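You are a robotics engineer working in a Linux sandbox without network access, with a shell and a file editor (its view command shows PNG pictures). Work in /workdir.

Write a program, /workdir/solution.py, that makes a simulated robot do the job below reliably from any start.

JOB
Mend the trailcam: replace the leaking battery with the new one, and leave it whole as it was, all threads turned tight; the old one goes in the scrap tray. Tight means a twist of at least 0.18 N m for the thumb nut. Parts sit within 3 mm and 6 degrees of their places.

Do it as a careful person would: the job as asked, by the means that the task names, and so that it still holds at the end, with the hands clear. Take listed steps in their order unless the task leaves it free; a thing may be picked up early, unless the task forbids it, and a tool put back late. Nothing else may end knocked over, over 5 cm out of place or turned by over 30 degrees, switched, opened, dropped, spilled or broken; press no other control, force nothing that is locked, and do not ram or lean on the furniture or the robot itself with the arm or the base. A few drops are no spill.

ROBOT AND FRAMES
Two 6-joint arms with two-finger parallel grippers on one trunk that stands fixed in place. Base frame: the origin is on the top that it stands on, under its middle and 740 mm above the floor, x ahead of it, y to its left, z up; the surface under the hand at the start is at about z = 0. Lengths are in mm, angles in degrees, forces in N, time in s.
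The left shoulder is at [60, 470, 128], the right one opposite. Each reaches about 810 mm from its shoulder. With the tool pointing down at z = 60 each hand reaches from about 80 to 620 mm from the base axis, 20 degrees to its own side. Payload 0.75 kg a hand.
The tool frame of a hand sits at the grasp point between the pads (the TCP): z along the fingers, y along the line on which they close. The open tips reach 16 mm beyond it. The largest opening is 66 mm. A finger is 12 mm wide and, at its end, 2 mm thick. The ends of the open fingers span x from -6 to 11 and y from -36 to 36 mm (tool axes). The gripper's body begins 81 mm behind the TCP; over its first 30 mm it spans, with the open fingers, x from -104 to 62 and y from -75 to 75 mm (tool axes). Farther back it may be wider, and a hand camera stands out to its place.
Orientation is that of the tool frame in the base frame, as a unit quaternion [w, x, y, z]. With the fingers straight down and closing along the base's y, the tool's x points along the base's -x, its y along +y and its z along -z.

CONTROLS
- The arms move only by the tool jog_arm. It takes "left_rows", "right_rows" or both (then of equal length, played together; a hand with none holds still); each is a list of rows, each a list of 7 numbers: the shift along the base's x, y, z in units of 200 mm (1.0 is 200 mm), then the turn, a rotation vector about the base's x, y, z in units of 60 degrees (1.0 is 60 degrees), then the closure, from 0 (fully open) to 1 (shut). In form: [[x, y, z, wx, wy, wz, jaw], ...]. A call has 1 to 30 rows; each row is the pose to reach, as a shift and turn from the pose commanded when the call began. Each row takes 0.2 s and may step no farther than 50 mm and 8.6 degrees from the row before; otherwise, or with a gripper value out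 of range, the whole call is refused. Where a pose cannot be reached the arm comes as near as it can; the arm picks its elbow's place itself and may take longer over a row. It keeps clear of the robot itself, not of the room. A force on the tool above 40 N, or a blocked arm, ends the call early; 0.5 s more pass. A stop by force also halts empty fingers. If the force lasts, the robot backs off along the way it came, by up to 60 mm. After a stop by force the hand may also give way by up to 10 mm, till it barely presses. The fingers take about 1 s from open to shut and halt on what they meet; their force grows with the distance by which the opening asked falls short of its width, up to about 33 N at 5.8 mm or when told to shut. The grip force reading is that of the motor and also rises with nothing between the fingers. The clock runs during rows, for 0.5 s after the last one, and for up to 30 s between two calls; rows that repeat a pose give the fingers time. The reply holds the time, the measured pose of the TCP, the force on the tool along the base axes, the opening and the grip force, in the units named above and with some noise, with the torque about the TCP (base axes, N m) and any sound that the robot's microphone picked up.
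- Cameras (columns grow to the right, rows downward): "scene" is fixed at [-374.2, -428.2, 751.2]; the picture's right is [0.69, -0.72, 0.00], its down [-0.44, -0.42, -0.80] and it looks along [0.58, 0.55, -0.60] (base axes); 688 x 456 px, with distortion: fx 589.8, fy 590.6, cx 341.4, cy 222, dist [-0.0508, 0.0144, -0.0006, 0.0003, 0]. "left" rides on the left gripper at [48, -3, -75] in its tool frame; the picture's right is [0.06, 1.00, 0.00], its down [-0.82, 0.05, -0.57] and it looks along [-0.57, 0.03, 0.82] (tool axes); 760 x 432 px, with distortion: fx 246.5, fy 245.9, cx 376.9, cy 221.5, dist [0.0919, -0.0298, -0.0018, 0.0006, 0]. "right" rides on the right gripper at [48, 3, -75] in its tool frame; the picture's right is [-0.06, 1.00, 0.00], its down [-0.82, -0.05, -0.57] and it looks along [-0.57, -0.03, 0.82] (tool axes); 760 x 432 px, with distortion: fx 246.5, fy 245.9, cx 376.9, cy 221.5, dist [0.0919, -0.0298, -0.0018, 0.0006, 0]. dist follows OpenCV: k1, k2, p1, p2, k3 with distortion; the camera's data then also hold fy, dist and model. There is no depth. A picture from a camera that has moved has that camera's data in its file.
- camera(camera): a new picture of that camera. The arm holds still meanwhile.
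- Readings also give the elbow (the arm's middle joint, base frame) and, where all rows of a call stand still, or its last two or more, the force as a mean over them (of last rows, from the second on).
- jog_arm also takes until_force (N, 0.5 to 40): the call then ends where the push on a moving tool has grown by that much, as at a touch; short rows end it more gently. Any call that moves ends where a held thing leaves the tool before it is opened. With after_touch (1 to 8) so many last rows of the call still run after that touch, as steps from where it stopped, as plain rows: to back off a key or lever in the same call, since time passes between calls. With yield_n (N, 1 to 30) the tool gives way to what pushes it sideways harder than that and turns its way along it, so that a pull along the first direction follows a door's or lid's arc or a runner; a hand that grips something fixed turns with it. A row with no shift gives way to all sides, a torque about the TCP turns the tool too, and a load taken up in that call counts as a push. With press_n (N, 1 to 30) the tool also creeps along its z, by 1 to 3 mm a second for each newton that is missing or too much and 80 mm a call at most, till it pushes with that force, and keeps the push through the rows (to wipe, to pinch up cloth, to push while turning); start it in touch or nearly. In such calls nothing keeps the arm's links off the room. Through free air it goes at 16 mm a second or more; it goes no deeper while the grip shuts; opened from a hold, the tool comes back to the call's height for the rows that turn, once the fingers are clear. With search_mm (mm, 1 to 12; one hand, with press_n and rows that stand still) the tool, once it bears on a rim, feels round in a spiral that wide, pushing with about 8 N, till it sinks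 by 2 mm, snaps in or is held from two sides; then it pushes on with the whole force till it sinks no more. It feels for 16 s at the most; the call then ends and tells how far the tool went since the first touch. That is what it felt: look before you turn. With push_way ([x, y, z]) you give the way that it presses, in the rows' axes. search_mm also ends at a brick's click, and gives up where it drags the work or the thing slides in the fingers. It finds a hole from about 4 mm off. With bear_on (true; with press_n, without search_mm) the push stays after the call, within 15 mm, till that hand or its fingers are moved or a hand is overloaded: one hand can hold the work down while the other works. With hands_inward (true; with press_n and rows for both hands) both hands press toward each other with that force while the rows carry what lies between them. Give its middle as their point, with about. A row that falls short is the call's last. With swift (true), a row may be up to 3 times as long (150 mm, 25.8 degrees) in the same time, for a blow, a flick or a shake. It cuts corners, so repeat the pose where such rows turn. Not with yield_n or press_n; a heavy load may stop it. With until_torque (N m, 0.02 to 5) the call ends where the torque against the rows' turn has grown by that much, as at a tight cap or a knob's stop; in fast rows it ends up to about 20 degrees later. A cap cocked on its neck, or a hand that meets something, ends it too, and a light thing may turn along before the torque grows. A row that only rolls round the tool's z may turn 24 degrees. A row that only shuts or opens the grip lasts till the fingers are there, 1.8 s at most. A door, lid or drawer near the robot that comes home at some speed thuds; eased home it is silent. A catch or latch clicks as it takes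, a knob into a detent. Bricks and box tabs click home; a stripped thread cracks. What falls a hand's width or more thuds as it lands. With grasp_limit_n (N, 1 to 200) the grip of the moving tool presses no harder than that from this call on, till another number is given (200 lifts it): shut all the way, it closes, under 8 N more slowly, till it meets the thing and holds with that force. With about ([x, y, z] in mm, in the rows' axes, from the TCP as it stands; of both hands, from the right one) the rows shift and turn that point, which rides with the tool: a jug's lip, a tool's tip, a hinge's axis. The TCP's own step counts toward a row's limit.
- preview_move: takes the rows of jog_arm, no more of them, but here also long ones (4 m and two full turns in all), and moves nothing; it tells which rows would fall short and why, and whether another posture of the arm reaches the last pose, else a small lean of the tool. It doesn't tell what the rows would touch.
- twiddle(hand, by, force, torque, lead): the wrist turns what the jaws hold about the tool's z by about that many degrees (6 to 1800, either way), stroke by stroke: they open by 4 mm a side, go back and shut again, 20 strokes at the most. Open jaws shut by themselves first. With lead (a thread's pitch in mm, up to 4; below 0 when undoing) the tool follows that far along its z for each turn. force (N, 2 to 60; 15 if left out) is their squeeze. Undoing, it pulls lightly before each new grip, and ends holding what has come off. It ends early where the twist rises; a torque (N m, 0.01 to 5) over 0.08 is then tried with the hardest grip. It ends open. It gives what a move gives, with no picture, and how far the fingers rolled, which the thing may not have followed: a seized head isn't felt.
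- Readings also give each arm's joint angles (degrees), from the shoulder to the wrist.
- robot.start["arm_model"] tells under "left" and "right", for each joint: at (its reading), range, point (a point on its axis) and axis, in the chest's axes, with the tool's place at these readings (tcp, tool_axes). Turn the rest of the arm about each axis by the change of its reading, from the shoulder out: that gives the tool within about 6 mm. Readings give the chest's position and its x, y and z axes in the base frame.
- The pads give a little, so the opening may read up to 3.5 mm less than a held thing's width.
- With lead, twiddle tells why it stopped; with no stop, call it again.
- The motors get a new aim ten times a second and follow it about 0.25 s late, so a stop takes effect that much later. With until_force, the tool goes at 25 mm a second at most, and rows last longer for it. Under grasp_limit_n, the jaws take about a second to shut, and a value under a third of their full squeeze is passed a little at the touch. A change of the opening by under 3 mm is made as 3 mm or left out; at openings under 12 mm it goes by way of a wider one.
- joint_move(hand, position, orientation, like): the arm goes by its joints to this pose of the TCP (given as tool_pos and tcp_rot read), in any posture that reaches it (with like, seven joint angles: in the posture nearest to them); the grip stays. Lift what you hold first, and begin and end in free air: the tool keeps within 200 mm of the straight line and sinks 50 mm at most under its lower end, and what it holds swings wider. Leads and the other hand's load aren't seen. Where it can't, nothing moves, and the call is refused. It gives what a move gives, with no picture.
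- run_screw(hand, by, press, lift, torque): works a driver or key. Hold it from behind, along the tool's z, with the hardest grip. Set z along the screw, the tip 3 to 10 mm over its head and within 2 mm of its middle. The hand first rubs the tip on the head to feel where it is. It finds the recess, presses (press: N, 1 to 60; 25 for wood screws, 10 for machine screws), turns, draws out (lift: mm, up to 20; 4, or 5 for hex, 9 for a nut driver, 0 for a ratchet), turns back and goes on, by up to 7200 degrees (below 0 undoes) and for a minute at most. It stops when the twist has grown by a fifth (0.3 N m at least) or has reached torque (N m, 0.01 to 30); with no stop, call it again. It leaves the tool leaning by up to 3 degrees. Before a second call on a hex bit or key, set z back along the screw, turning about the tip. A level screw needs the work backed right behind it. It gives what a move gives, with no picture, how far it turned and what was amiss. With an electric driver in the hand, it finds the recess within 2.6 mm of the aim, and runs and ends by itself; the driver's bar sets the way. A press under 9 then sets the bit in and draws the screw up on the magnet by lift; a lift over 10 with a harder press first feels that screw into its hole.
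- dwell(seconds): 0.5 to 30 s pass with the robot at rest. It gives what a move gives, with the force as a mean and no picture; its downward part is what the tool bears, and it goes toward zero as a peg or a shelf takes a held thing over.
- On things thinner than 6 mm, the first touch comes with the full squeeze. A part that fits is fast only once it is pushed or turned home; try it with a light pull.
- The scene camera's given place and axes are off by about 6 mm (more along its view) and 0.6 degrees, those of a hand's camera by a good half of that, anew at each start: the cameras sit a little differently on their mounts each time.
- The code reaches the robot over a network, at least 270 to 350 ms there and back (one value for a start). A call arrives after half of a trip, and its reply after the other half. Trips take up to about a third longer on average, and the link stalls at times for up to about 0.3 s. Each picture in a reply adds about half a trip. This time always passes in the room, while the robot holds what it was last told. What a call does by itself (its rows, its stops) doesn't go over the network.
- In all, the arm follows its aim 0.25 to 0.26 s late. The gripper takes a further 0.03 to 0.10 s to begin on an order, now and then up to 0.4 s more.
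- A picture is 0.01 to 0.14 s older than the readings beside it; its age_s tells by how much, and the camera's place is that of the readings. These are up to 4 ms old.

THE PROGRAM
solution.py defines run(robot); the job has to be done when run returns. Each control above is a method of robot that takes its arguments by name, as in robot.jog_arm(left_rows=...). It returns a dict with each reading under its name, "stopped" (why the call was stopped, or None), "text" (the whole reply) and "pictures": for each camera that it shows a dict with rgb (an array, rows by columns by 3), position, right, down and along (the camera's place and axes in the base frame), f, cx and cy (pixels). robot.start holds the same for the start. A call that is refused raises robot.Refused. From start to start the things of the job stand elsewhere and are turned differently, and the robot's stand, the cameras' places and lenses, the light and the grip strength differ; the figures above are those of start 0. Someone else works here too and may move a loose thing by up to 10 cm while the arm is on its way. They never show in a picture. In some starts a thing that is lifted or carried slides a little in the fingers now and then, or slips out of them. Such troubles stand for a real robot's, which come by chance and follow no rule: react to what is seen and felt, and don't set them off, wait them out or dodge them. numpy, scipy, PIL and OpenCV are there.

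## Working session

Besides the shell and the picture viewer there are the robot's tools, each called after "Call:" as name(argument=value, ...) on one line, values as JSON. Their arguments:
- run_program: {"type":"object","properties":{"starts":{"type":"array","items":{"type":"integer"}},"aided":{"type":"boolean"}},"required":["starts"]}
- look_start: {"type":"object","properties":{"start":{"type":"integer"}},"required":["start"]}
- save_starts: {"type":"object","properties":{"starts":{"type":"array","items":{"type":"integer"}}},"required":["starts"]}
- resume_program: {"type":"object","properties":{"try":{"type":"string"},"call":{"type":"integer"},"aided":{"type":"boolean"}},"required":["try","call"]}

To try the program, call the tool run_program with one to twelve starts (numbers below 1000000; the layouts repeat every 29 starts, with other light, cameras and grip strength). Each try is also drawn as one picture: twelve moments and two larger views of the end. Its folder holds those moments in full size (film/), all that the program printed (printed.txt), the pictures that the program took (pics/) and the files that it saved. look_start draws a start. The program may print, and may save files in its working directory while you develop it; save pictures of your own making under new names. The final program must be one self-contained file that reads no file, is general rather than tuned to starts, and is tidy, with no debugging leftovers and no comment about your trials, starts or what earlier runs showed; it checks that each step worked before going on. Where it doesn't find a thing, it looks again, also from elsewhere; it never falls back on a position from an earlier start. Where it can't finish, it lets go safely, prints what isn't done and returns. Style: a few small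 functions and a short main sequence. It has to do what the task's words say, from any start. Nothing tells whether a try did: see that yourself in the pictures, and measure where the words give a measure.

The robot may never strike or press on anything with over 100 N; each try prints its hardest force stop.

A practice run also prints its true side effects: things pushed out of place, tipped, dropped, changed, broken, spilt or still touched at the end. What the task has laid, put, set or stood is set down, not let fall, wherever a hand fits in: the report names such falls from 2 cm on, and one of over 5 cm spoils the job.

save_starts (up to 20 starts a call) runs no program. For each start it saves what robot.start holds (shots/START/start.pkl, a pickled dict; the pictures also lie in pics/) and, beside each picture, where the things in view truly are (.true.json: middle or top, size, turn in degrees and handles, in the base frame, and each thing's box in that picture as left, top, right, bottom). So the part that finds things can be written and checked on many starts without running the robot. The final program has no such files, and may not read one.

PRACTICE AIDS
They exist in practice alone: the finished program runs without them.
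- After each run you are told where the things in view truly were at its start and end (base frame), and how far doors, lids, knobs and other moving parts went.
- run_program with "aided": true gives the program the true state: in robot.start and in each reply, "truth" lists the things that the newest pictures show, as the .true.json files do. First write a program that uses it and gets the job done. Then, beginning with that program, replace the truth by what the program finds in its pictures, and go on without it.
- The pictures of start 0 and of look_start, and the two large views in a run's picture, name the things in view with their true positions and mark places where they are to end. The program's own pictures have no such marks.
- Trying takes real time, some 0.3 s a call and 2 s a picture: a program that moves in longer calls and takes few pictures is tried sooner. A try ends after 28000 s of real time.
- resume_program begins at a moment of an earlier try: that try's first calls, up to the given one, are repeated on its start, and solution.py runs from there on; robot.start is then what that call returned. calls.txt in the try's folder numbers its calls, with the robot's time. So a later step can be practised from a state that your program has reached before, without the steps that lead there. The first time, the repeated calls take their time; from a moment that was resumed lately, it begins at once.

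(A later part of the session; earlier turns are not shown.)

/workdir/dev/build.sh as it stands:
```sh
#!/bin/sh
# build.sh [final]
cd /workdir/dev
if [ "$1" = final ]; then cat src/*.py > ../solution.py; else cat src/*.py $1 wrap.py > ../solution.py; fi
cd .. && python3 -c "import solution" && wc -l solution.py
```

```bash
cd /workdir/dev; f=../runs/022_start15/out.txt; n=$(grep -n "PRINT fit cover: stopped" $f | head -1 | cut -d: -f1); sed -n "$((n-25)),$((n+25))p" $f | grep -v "# move\|# fit\|# settle" | cut -c1-220; python3 slides.py '022_*' | head -60
```

```text
      # sightings cover 0.92 [349. 583.] 88; 0.54 [279. 137.] 71; 0.51 [250.  14.] 66
      # spot cover True [348.6 583.    4.7] yaw 88.5 z [0. 0. 1.]
393 take/pick_up/hover/travel/move t=811.1 l p=[352.5, 612.8, 131.1] j7=-118.5 F=[0.9, 1.0, -1.5] Tz=-0.02 gap=65.9/0.0 
394 fit/take/pick_up/hover/look PICTURE left
      # sightings cover 0.93 [350. 583.] 90; 0.58 [282. 137.] 74; 0.51 [275.  32.] 98
      # spot cover True [349.6 583.3   4.7] yaw 90.0 z [0. 0. 1.]
      # hover left cover [348.2 583.7   5.4] yaw 89.1 z [0. 0. 1.] grip [348.2 583.7  40.4] yaw 89.1 z [ 0.  0. -1.]
395 fit/take/pick_up/move t=814.0 l p=[351.6, 590.1, 61.6] j7=-115.0 F=[-1.6, -0.5, -0.9] Tz=0.08 gap=65.9/0.1 
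396 fit/take/pick_up/look PICTURE left
      # likeness cover 0.83
397 fit/take/pick_up/grasp/open t=815.6 l p=[351.7, 590.2, 61.7] j7=-115.0 F=[-1.2, 0.1, -2.1] Tz=0.05 gap=65.9/0.0 
398 take/pick_up/grasp/settle/move t=817.2 l p=[351.7, 590.3, 61.8] j7=-115.0 F=[3.3, 1.9, -0.2] Tz=0.09 gap=65.9/0.0 
399 fit/take/pick_up/grasp/move t=819.9 l p=[350.4, 588.5, 32.0] j7=-115.0 F=[2.5, -0.6, 0.1] Tz=-0.05 gap=65.9/0.0 
400 take/pick_up/grasp/settle/move t=821.5 l p=[350.8, 589.0, 31.7] j7=-115.0 F=[0.1, 0.5, -1.7] Tz=0.06 gap=65.9/0.1 
401 take/pick_up/grasp/close_on/shut t=823.3 l p=[350.8, 589.2, 31.8] j7=-115.3 F=[-1.0, 0.1, 0.1] Tz=0.01 gap=51.1/29.9 
402 fit/take/pick_up/lift/move t=826.5 l p=[350.9, 592.8, 70.9] j7=-115.4 F=[1.1, 0.7, 1.9] Tz=0.05 gap=0.0/17.7 {'stopped': 'stopped in row 11 (left hand): the held thing left the tool; the commanded pose is now the mea
      T ('top cover', '[349.0, 586.0, 20.0]', -92.0, 0)
PRINT fit cover: stopped in row 11 (left hand): the held thing left the tool; the commanded pose is now the measured one
403 recover/open t=827.7 l p=[350.6, 592.7, 70.8] j7=-115.4 F=[-1.5, -1.0, -0.5] Tz=0.09 gap=6.1/0.1 
404 recover/move t=832.2 l p=[352.4, 596.2, 135.0] j7=-115.1 F=[3.6, 1.1, -1.3] Tz=0.01 gap=6.1/0.1 
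405 recover/reset_aim t=833.2 l p=[352.4, 596.2, 135.1] j7=-115.1 F=[2.8, 1.1, -0.4] Tz=0.02 gap=6.1/0.1 
406 fit/take/pick_up/open t=835.0 l p=[352.2, 596.4, 135.1] j7=-115.1 F=[2.2, 1.2, 0.6] Tz=0.03 gap=65.9/0.0 
407 take/pick_up/hover/travel/move t=837.0 l p=[350.8, 613.8, 124.6] j7=-118.2 F=[-0.8, -0.3, -2.5] Tz=0.05 gap=65.9/0.1 
408 fit/take/pick_up/hover/look PICTURE left
      # sightings cover 0.88 [347. 583.] 88; 0.68 [281. 128.] 74; 0.54 [272.  43.] 93
      # spot cover True [346.5 583.3   0. ] yaw 88.0 z [0. 0. 1.]
      # hover left cover [346.5 583.3   0. ] yaw 88.0 z [0. 0. 1.] grip [346.5 583.3  35. ] yaw 88.0 z [ 0.  0. -1.]
409 fit/take/pick_up/move t=839.8 l p=[349.1, 588.4, 55.4] j7=-116.3 F=[-0.3, -0.3, -3.2] Tz=0.07 gap=65.9/0.0 
410 fit/take/pick_up/look PICTURE left
      # likeness cover 0.58
411 fit/take/pick_up/grasp/open t=841.4 l p=[349.1, 588.9, 55.6] j7=-116.4 F=[-3.0, -1.3, -2.4] Tz=0.1 gap=65.9/0.1 
412 take/pick_up/grasp/settle/move t=843.0 l p=[348.9, 591.1, 55.9] j7=-116.5 F=[-3.1, -0.7, -3.4] Tz=0.05 gap=65.9/0.0 
413 take/pick_up/grasp/settle/move t=844.7 l p=[349.2, 590.6, 56.1] j7=-116.6 F=[1.4, 0.7, -1.6] Tz=-0.07 gap=65.9/0.1 
414 fit/take/pick_up/grasp/move t=847.3 l p=[348.3, 586.7, 25.2] j7=-116.9 F=[-3.8, -1.9, -2.5] Tz=0.07 gap=65.9/0.0 
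415 take/pick_up/grasp/settle/move t=848.9 l p=[349.2, 588.7, 27.2] j7=-116.2 F=[-1.4, 0.2, -1.1] Tz=0.04 gap=65.9/0.1 
022_start10
   204 remove/take/take_off/lift/move slide top cover [-0.2 -0.1 -5.3] tilt 0->2 z 216.3
   228 remove/take/take_off/lift/move slide new battery [ -1.6   0.4 -36.5] tilt 0->0 z 205.5
   229 remove/set_down/travel/move slide new battery [ -0.5   0.5 -12.8] tilt 0->0 z 218.3
   231 remove/set_down/travel/move slide thumb nut [ -0.1  -2.1 156.3] tilt 0->0 z 60.3
   316 fit/let_go/open moved new battery [289. 120. 129.] (seen 315) -> [290. 120. 122.] tilt 0
022_start15
   96 remove/take/take_off/lift/move slide thumb nut [-0.8 -0.1 -2.7] tilt 1->3 z 206.5
   99 remove/set_down/travel/move slide thumb nut [ 1.1  1.6 -3.5] tilt 3->5 z 213.4
   228 remove/take/take_off/lift/move slide scrap tray [  0.3  -0.5 -37. ] tilt 0->0 z 205.8
   229 remove/set_down/travel/move slide scrap tray [ 0.5 -0.6 -9.4] tilt 0->0 z 215.2
   231 remove/set_down/travel/move slide thumb nut [ -0.4  -1.5 153.1] tilt 0->0 z 60.3
   318 fit/let_go/open moved new battery [290. 119. 130.] (seen 317) -> [290. 120. 122.] tilt 0
   379 fit/take/pick_up/move moved top cover [295. 508.  20.] (seen 377) -> [352. 586.  20.] tilt 0
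   402 fit/take/pick_up/lift/move STOP stopped in row 11 (left hand): the held thing left the tool; the commanded pose is now the
   439 fit/insert/lower/move slide contact bar [ 0.4 -0.9  2.1] tilt 0->0 z 175.5
   440 fit/insert/lower/move slide contact bar [ 0.2 -0.3  2.5] tilt 0->0 z 173.0
   441 fit/insert/lower/move slide contact bar [ 0.3 -0.2  3.3] tilt 0->0 z 169.7
   442 fit/insert/lower/move slide contact bar [-0.4  0.5  2.6] tilt 0->0 z 167.1
   443 fit/insert/lower/move slide contact bar [-0.1  0.6  2.1] tilt 0->0 z 165.0
   444 fit/insert/lower/move slide contact bar [ 0.4 -0.1  2.7] tilt 0->0 z 162.3
   445 fit/insert/lower/move slide contact bar [-0.8  0.6  2.3] tilt 0->0 z 160.0
   596 fit/insert/lower/move slide thumb nut [0.1 0.1 0.9] tilt 3->0 z 190.2
022_start17
   227 remove/take/take_off/lift/move slide thumb nut [  0.3  -0.3 -37.4] tilt 0->0 z 205.0
   228 remove/set_down/travel/move slide thumb nut [ 0.2 -0.3 -9.2] tilt 0->0 z 214.2
   230 remove/set_down/travel/move slide scrap tray [  1.    1.4 156.4] tilt 0->0 z 61.0
   337 fit/take/hand_over/pick_up/move moved new battery [146. -33.  25.] (seen 335) -> [204. -77.  25.] tilt 0
   404 fit/let_go/open moved new battery [239. 121. 128.] (seen 403) -> [240. 120. 122.] tilt 0
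   500 fit/insert/lower/move moved top cover [239. 123. 161.] (seen 499) -> [239. 121. 154.] tilt 0
022_start18
   231 remove/take/take_off/lift/move slide scrap tray [  0.4  -0.8 -38.4] tilt 0->0 z 207.7
   232 remove/set_down/travel/move slide scrap tray [ 0.5 -0.9 -7.8] tilt 0->0 z 215.5
   234 remove/set_down/travel/move slide thumb nut [ -1.1  -0.5 152.1] tilt 0->0 z 65.7
   383 fit/let_go/open moved new battery [291.  69. 130.] (seen 382) -> [291.  70. 122.] tilt 0
   443 fit/take/pick_up/move moved top cover [272. 466.  20.] (seen 441) -> [299. 393.  20.] tilt 0
022_start21
   185 remove/set_down/travel/move slide thumb nut [-3.  -1.6 -3.3] tilt 0->3 z 207.9
   187 remove/set_down/travel/move slide thumb nut [ 3.9 -3.7 -0.1] tilt 4->1 z 205.3
   235 remove/take/take_off/lift/move slide top cover [  0.3  -0.6 -36.5] tilt 0->0 z 204.3
   236 remove/set_down/travel/move slide top cover [ 0.1 -0.7 -7.9] tilt 0->0 z 212.2
   237 remove/set_down/travel/move slide top cover [-219.3   28.8   -5.4] tilt 0->0 z 217.6
   238 remove/set_down/travel/move slide top cover [-10.9  20.   27.4] tilt 0->0 z 190.2
   239 remove/set_down/travel/move slide top cover [ -1.1  -0.1 126.7] tilt 0->0 z 63.5
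   243 remove/set_down/lower/move slide contact bar [-0.1  0.1 -2.2] tilt 1->1 z 28.9
   317 fit/let_go/open moved new battery [140.  70. 129.] (seen 316) -> [140.  70. 122.] tilt 0
   412 fit/insert/lower/move moved top cover [139.  71. 168.] (seen 411) -> [140.  71. 161.] tilt 1
   413 fit/insert/lower/move slide contact bar [0.3 0.2 6. ] tilt 0->0 z 166.3
   738 fit/take/pick_up/lift/move slide thumb nut [-0.6 -0.5 -2.7] tilt 0->1 z 57.7
022_start25
   224 remove/take/take_off/lift/move slide thumb nut [  0.3  -0.7 -37.5] tilt 0->0 z 208.9
   225 remove/set_down/travel/move slide thumb nut [-0.3  0.6 -8.3] tilt 0->0 z 217.2
022_start26
   230 remove/take/take_off/lift/move slide top cover [  0.8   0.2 -39. ] tilt 0->0 z 208.8
   231 remove/set_down/travel/move slide top cover [  0.5   0.5 -10.7] tilt 0->0 z 219.5
   233 remove/set_down/travel/move slide top cover [-5.6 19.8 35.2] tilt 0->0 z 185.7
   234 remove/set_down/travel/move slide top cover [ -0.2   0.  121.1] tilt 0->0 z 64.6
   346 fit/let_go/open moved new battery [189. 119. 129.] (seen 345) -> [190. 119. 122.] tilt 0
   393 fit/insert/lower/move slide contact bar [-0.2 -0.3 -0.9] tilt 4->0 z 170.7
022_start28
```

```bash
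cd /workdir/dev; grep -n "shared" src/e_bench.py; ./build.sh
```

```text
119:                shared = max(reach.values()) < 620  # kept for passing things from hand to hand
124:                        spots.append((far + 250 * shared - 4 * gap - 2 * to_tall, pose))
1324 solution.py
```

Call:
run_program(starts=[25,0,1,2,3,4,5,7,16,22,23,24], aided=true)

```text
start 25: the program ran to its end; ended at 2668 s after 1206 calls; force stops 1, the hardest at 40 N; side effects: none; picture: runs/023_start25/film.png
truly, at the start (base frame, mm): new battery middle [138.0, -175.0, 25.0], turned -45.0 degrees; top cover middle [140.0, 70.0, 145.0], turned -90.0 degrees; thumb nut middle [140.0, 126.0, 174.0], turned -90.0 degrees; thumb nut middle [140.0, 14.0, 174.0], turned -90.0 degrees; cam scrap top [59.0, 270.0, 4.0], turned 68.0 degrees; leaflet middle [386.0, 477.0, 133.0], turned -101.0 degrees; mug middle [498.0, -443.0, 48.0], turned -60.0 degrees; scrap tray middle [59.0, 270.0, 13.0], turned 68.0 degrees
truly, at the end (base frame, mm): top cover middle [140.0, 71.0, 145.0], turned -91.0 degrees; thumb nut middle [304.0, 101.0, 9.0], turned 23.0 degrees; thumb nut middle [140.0, 14.0, 179.0], turned 143.0 degrees; leaking battery middle [59.0, 269.0, 29.0], turned -92.0 degrees; cam scrap top [59.0, 269.0, 4.0], turned 68.0 degrees; leaflet middle [386.0, 477.0, 133.0], turned -101.0 degrees; mug middle [498.0, -443.0, 48.0], turned -60.0 degrees; scrap tray middle [59.0, 269.0, 13.0], turned 68.0 degrees
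fit thumb nut: it does not sit in its place
fit thumb nut: it does not sit in its place
fit thumb nut: it does not sit in its place
fit thumb nut: it does not sit in its place
fit thumb nut: stopped in row 2 (left hand): the force on the tool passed its limit at 40 N (the readings are from after the stop); the commanded pose is now the measured one
Stopped, as the thumb nut could not be handled. Not done: fit thumb nut, fit thumb nut

start 0: the program ran to its end; ended at 1518 s after 719 calls; force stops 0; side effects: none; picture: runs/023_start0/film.png
truly, at the start (base frame, mm): new battery middle [149.0, -170.0, 25.0], turned -37.0 degrees; top cover middle [140.0, -30.0, 145.0], turned -90.0 degrees; thumb nut middle [140.0, 26.0, 174.0], turned -90.0 degrees; thumb nut middle [140.0, -86.0, 174.0], turned -90.0 degrees; leaflet middle [450.0, 368.0, 133.0], turned -103.0 degrees
truly, at the end (base frame, mm): battery middle [140.0, 0.0, 122.0], turned -90.0 degrees; battery middle [140.0, -60.0, 122.0], turned -90.0 degrees; contact bar middle [140.0, -30.0, 153.0], turned -90.0 degrees; top cover middle [139.0, -30.0, 145.0], turned -90.0 degrees; thumb nut middle [140.0, 26.0, 174.0], turned 118.0 degrees; thumb nut middle [140.0, -86.0, 174.0], turned 132.0 degrees; leaking battery middle [109.0, 153.0, 29.0], turned -129.0 degrees; cam scrap top [108.0, 153.0, 4.0], turned -53.0 degrees; leaflet middle [450.0, 368.0, 133.0], turned -103.0 degrees; mug middle [497.0, -543.0, 48.0], turned -60.0 degrees; scrap tray middle [108.0, 153.0, 13.0], turned -53.0 degrees
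The trailcam is mended.

start 1: the program ran to its end; ended at 1329 s after 630 calls; force stops 0; side effects: none; picture: runs/023_start1/film.png
truly, at the start (base frame, mm): new battery middle [154.0, 55.0, 25.0], turned -15.0 degrees; top cover middle [290.0, 120.0, 145.0], turned -90.0 degrees; thumb nut middle [290.0, 176.0, 174.0], turned -90.0 degrees; thumb nut middle [290.0, 64.0, 174.0], turned -90.0 degrees; cam scrap top [279.0, 347.0, 4.0], turned -58.0 degrees; leaflet middle [532.0, 450.0, 133.0], turned -77.0 degrees; scrap tray middle [279.0, 347.0, 13.0], turned -58.0 degrees
truly, at the end (base frame, mm): top cover middle [291.0, 120.0, 145.0], turned -90.0 degrees; thumb nut middle [290.0, 176.0, 174.0], turned 121.0 degrees; thumb nut middle [290.0, 64.0, 174.0], turned 111.0 degrees; leaking battery middle [279.0, 346.0, 29.0], turned -27.0 degrees; cam scrap top [279.0, 347.0, 4.0], turned -58.0 degrees; scrap tray middle [279.0, 347.0, 13.0], turned -58.0 degrees; leaflet middle [532.0, 450.0, 133.0], turned -77.0 degrees
The trailcam is mended.

start 2: the program ran to its end; ended at 1343 s after 643 calls; force stops 0; side effects: none; picture: runs/023_start2/film.png
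truly, at the start (base frame, mm): new battery middle [99.0, 87.0, 25.0], turned 165.0 degrees; top cover middle [240.0, 70.0, 145.0], turned -90.0 degrees; thumb nut middle [240.0, 126.0, 174.0], turned -90.0 degrees; thumb nut middle [240.0, 14.0, 174.0], turned -90.0 degrees; cam scrap top [251.0, 267.0, 4.0], turned 75.0 degrees; leaflet middle [457.0, 391.0, 133.0], turned -92.0 degrees; scrap tray middle [251.0, 267.0, 13.0], turned 75.0 degrees; mug middle [598.0, -443.0, 48.0], turned -60.0 degrees
truly, at the end (base frame, mm): top cover middle [240.0, 70.0, 145.0], turned -90.0 degrees; thumb nut middle [240.0, 126.0, 174.0], turned 130.0 degrees; thumb nut middle [240.0, 14.0, 174.0], turned 113.0 degrees; leaking battery middle [254.0, 265.0, 29.0], turned -44.0 degrees; cam scrap top [253.0, 266.0, 4.0], turned 75.0 degrees; leaflet middle [457.0, 391.0, 133.0], turned -92.0 degrees; scrap tray middle [253.0, 266.0, 13.0], turned 75.0 degrees; mug middle [598.0, -443.0, 48.0], turned -60.0 degrees
The trailcam is mended.

start 3: the program ran to its end; ended at 1396 s after 679 calls; force stops 0; side effects: none; picture: runs/023_start3/film.png
truly, at the start (base frame, mm): new battery middle [277.0, 123.0, 25.0], turned -124.0 degrees; top cover middle [140.0, 70.0, 145.0], turned -90.0 degrees; thumb nut middle [140.0, 126.0, 174.0], turned -90.0 degrees; thumb nut middle [140.0, 14.0, 174.0], turned -90.0 degrees; cam scrap top [39.0, 262.0, 4.0], turned -111.0 degrees; leaflet middle [364.0, 393.0, 133.0], turned -75.0 degrees; mug middle [498.0, -443.0, 48.0], turned -60.0 degrees; scrap tray middle [39.0, 262.0, 13.0], turned -111.0 degrees
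truly, at the end (base frame, mm): top cover middle [140.0, 71.0, 145.0], turned -90.0 degrees; thumb nut middle [140.0, 126.0, 174.0], turned 78.0 degrees; thumb nut middle [140.0, 14.0, 174.0], turned 95.0 degrees; leaking battery middle [39.0, 260.0, 29.0], turned -101.0 degrees; cam scrap top [39.0, 262.0, 4.0], turned -111.0 degrees; leaflet middle [364.0, 393.0, 133.0], turned -75.0 degrees; mug middle [498.0, -443.0, 48.0], turned -60.0 degrees; scrap tray middle [39.0, 262.0, 13.0], turned -111.0 degrees
The trailcam is mended.

start 4: the program ran to its end; ended at 1402 s after 656 calls; force stops 0; side effects: none; picture: runs/023_start4/film.png
truly, at the start (base frame, mm): new battery middle [290.0, 237.0, 25.0], turned -164.0 degrees; top cover middle [240.0, 70.0, 145.0], turned -90.0 degrees; thumb nut middle [240.0, 126.0, 174.0], turned -90.0 degrees; thumb nut middle [240.0, 14.0, 174.0], turned -90.0 degrees; cam scrap top [101.0, 249.0, 4.0], turned -108.0 degrees; leaflet middle [513.0, 471.0, 133.0], turned -91.0 degrees; mug middle [598.0, -443.0, 48.0], turned -60.0 degrees; scrap tray middle [101.0, 249.0, 13.0], turned -108.0 degrees
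truly, at the end (base frame, mm): top cover middle [240.0, 70.0, 145.0], turned -90.0 degrees; thumb nut middle [240.0, 126.0, 174.0], turned 132.0 degrees; thumb nut middle [240.0, 14.0, 174.0], turned 119.0 degrees; leaking battery middle [101.0, 247.0, 29.0], turned -77.0 degrees; cam scrap top [101.0, 248.0, 4.0], turned -108.0 degrees; leaflet middle [513.0, 471.0, 133.0], turned -91.0 degrees; scrap tray middle [101.0, 248.0, 13.0], turned -108.0 degrees; mug middle [598.0, -443.0, 48.0], turned -60.0 degrees
The trailcam is mended.

start 5: the program ran to its end; ended at 1342 s after 619 calls; force stops 0; side effects: none; picture: runs/023_start5/film.png
truly, at the start (base frame, mm): new battery middle [117.0, 34.0, 25.0], turned -137.0 degrees; top cover middle [290.0, 120.0, 145.0], turned -90.0 degrees; thumb nut middle [290.0, 176.0, 174.0], turned -90.0 degrees; thumb nut middle [290.0, 64.0, 174.0], turned -90.0 degrees; cam scrap top [185.0, 271.0, 4.0], turned 14.0 degrees; scrap tray middle [185.0, 271.0, 13.0], turned 14.0 degrees
truly, at the end (base frame, mm): top cover middle [289.0, 121.0, 145.0], turned -90.0 degrees; thumb nut middle [290.0, 176.0, 174.0], turned 116.0 degrees; thumb nut middle [290.0, 64.0, 174.0], turned 112.0 degrees; leaking battery middle [186.0, 270.0, 29.0], turned -56.0 degrees; cam scrap top [186.0, 271.0, 4.0], turned 14.0 degrees; scrap tray middle [186.0, 271.0, 13.0], turned 14.0 degrees
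The trailcam is mended.

start 7: the program ran to its end; ended at 1356 s after 627 calls; force stops 0; side effects: none; picture: runs/023_start7/film.png
truly, at the start (base frame, mm): new battery middle [313.0, 68.0, 25.0], turned -49.0 degrees; top cover middle [190.0, 120.0, 145.0], turned -90.0 degrees; thumb nut middle [190.0, 176.0, 174.0], turned -90.0 degrees; thumb nut middle [190.0, 64.0, 174.0], turned -90.0 degrees; cam scrap top [122.0, 307.0, 4.0], turned -161.0 degrees; leaflet middle [524.0, 431.0, 133.0], turned -81.0 degrees; mug middle [548.0, -393.0, 48.0], turned -60.0 degrees; scrap tray middle [122.0, 307.0, 13.0], turned -161.0 degrees
truly, at the end (base frame, mm): contact bar middle [189.0, 121.0, 153.0], turned -90.0 degrees; top cover middle [190.0, 119.0, 145.0], turned -90.0 degrees; thumb nut middle [190.0, 176.0, 174.0], turned 130.0 degrees; thumb nut middle [190.0, 64.0, 174.0], turned 132.0 degrees; leaking battery middle [120.0, 306.0, 29.0], turned -60.0 degrees; cam scrap top [122.0, 306.0, 4.0], turned -161.0 degrees; leaflet middle [524.0, 431.0, 133.0], turned -81.0 degrees; scrap tray middle [122.0, 306.0, 13.0], turned -161.0 degrees; mug middle [548.0, -393.0, 48.0], turned -60.0 degrees
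The trailcam is mended.

start 16: the program ran to its end; ended at 1688 s after 786 calls; force stops 0; side effects: none; picture: runs/023_start16/film.png
truly, at the start (base frame, mm): new battery middle [173.0, 59.0, 25.0], turned 43.0 degrees; top cover middle [290.0, 120.0, 145.0], turned -90.0 degrees; thumb nut middle [290.0, 176.0, 174.0], turned -90.0 degrees; thumb nut middle [290.0, 64.0, 174.0], turned -90.0 degrees; cam scrap top [283.0, 287.0, 4.0], turned -134.0 degrees; scrap tray middle [283.0, 287.0, 13.0], turned -134.0 degrees; leaflet middle [625.0, 410.0, 133.0], turned -84.0 degrees
truly, at the end (base frame, mm): top cover middle [291.0, 121.0, 145.0], turned -90.0 degrees; thumb nut middle [290.0, 176.0, 174.0], turned 122.0 degrees; thumb nut middle [290.0, 64.0, 174.0], turned -34.0 degrees; leaking battery middle [284.0, 285.0, 29.0], turned -15.0 degrees; cam scrap top [284.0, 287.0, 4.0], turned -134.0 degrees; scrap tray middle [284.0, 287.0, 13.0], turned -134.0 degrees; leaflet middle [625.0, 410.0, 133.0], turned -84.0 degrees
fit thumb nut: it does not sit in its place
The trailcam is mended.

start 22: the program ran to its end; ended at 1409 s after 664 calls; force stops 0; side effects: none; picture: runs/023_start22/film.png
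truly, at the start (base frame, mm): new battery middle [113.0, 118.0, 25.0], turned -55.0 degrees; top cover middle [240.0, 70.0, 145.0], turned -90.0 degrees; thumb nut middle [240.0, 126.0, 174.0], turned -90.0 degrees; thumb nut middle [240.0, 14.0, 174.0], turned -90.0 degrees; scrap tray middle [141.0, 265.0, 13.0], turned -53.0 degrees; leaflet middle [537.0, 460.0, 133.0], turned -107.0 degrees; mug middle [598.0, -443.0, 48.0], turned -60.0 degrees
truly, at the end (base frame, mm): top cover middle [240.0, 70.0, 145.0], turned -90.0 degrees; thumb nut middle [240.0, 126.0, 174.0], turned 128.0 degrees; thumb nut middle [240.0, 14.0, 174.0], turned 116.0 degrees; leaking battery middle [141.0, 264.0, 29.0], turned -63.0 degrees; cam scrap top [142.0, 265.0, 4.0], turned -53.0 degrees; leaflet middle [537.0, 460.0, 133.0], turned -107.0 degrees; scrap tray middle [142.0, 265.0, 13.0], turned -53.0 degrees; mug middle [598.0, -443.0, 48.0], turned -60.0 degrees
fit contact bar: it has been moved
The trailcam is mended.

start 23: the program ran to its end; ended at 1429 s after 657 calls; force stops 0; side effects: none; picture: runs/023_start23/film.png
truly, at the start (base frame, mm): new battery middle [329.0, 58.0, 25.0], turned -67.0 degrees; top cover middle [240.0, 70.0, 145.0], turned -90.0 degrees; thumb nut middle [240.0, 126.0, 174.0], turned -90.0 degrees; thumb nut middle [240.0, 14.0, 174.0], turned -90.0 degrees; cam scrap top [259.0, 298.0, 4.0], turned -130.0 degrees; scrap tray middle [259.0, 298.0, 13.0], turned -130.0 degrees; leaflet middle [549.0, 398.0, 133.0], turned -90.0 degrees; mug middle [598.0, -443.0, 48.0], turned -60.0 degrees
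truly, at the end (base frame, mm): top cover middle [239.0, 71.0, 145.0], turned -90.0 degrees; thumb nut middle [240.0, 126.0, 174.0], turned 108.0 degrees; thumb nut middle [240.0, 14.0, 174.0], turned 145.0 degrees; leaking battery middle [259.0, 298.0, 29.0], turned -40.0 degrees; cam scrap top [260.0, 297.0, 4.0], turned -130.0 degrees; scrap tray middle [260.0, 297.0, 13.0], turned -130.0 degrees; leaflet middle [549.0, 398.0, 133.0], turned -90.0 degrees; mug middle [598.0, -443.0, 48.0], turned -60.0 degrees
The trailcam is mended.

start 24: the program ran to its end; ended at 1430 s after 671 calls; force stops 0; side effects: none; picture: runs/023_start24/film.png
truly, at the start (base frame, mm): new battery middle [318.0, 221.0, 25.0], turned -158.0 degrees; top cover middle [240.0, 70.0, 145.0], turned -90.0 degrees; thumb nut middle [240.0, 126.0, 174.0], turned -90.0 degrees; thumb nut middle [240.0, 14.0, 174.0], turned -90.0 degrees; cam scrap top [281.0, 384.0, 4.0], turned -111.0 degrees; scrap tray middle [281.0, 384.0, 13.0], turned -111.0 degrees; leaflet middle [533.0, 435.0, 133.0], turned -88.0 degrees; mug middle [598.0, -443.0, 48.0], turned -60.0 degrees
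truly, at the end (base frame, mm): top cover middle [239.0, 71.0, 145.0], turned -90.0 degrees; thumb nut middle [240.0, 126.0, 174.0], turned 77.0 degrees; thumb nut middle [240.0, 14.0, 174.0], turned 135.0 degrees; leaking battery middle [281.0, 384.0, 29.0], turned -21.0 degrees; cam scrap top [282.0, 383.0, 4.0], turned -111.0 degrees; scrap tray middle [282.0, 383.0, 13.0], turned -111.0 degrees; leaflet middle [533.0, 435.0, 133.0], turned -88.0 degrees; mug middle [598.0, -443.0, 48.0], turned -60.0 degrees
fit thumb nut: it has been moved
The trailcam is mended.
```

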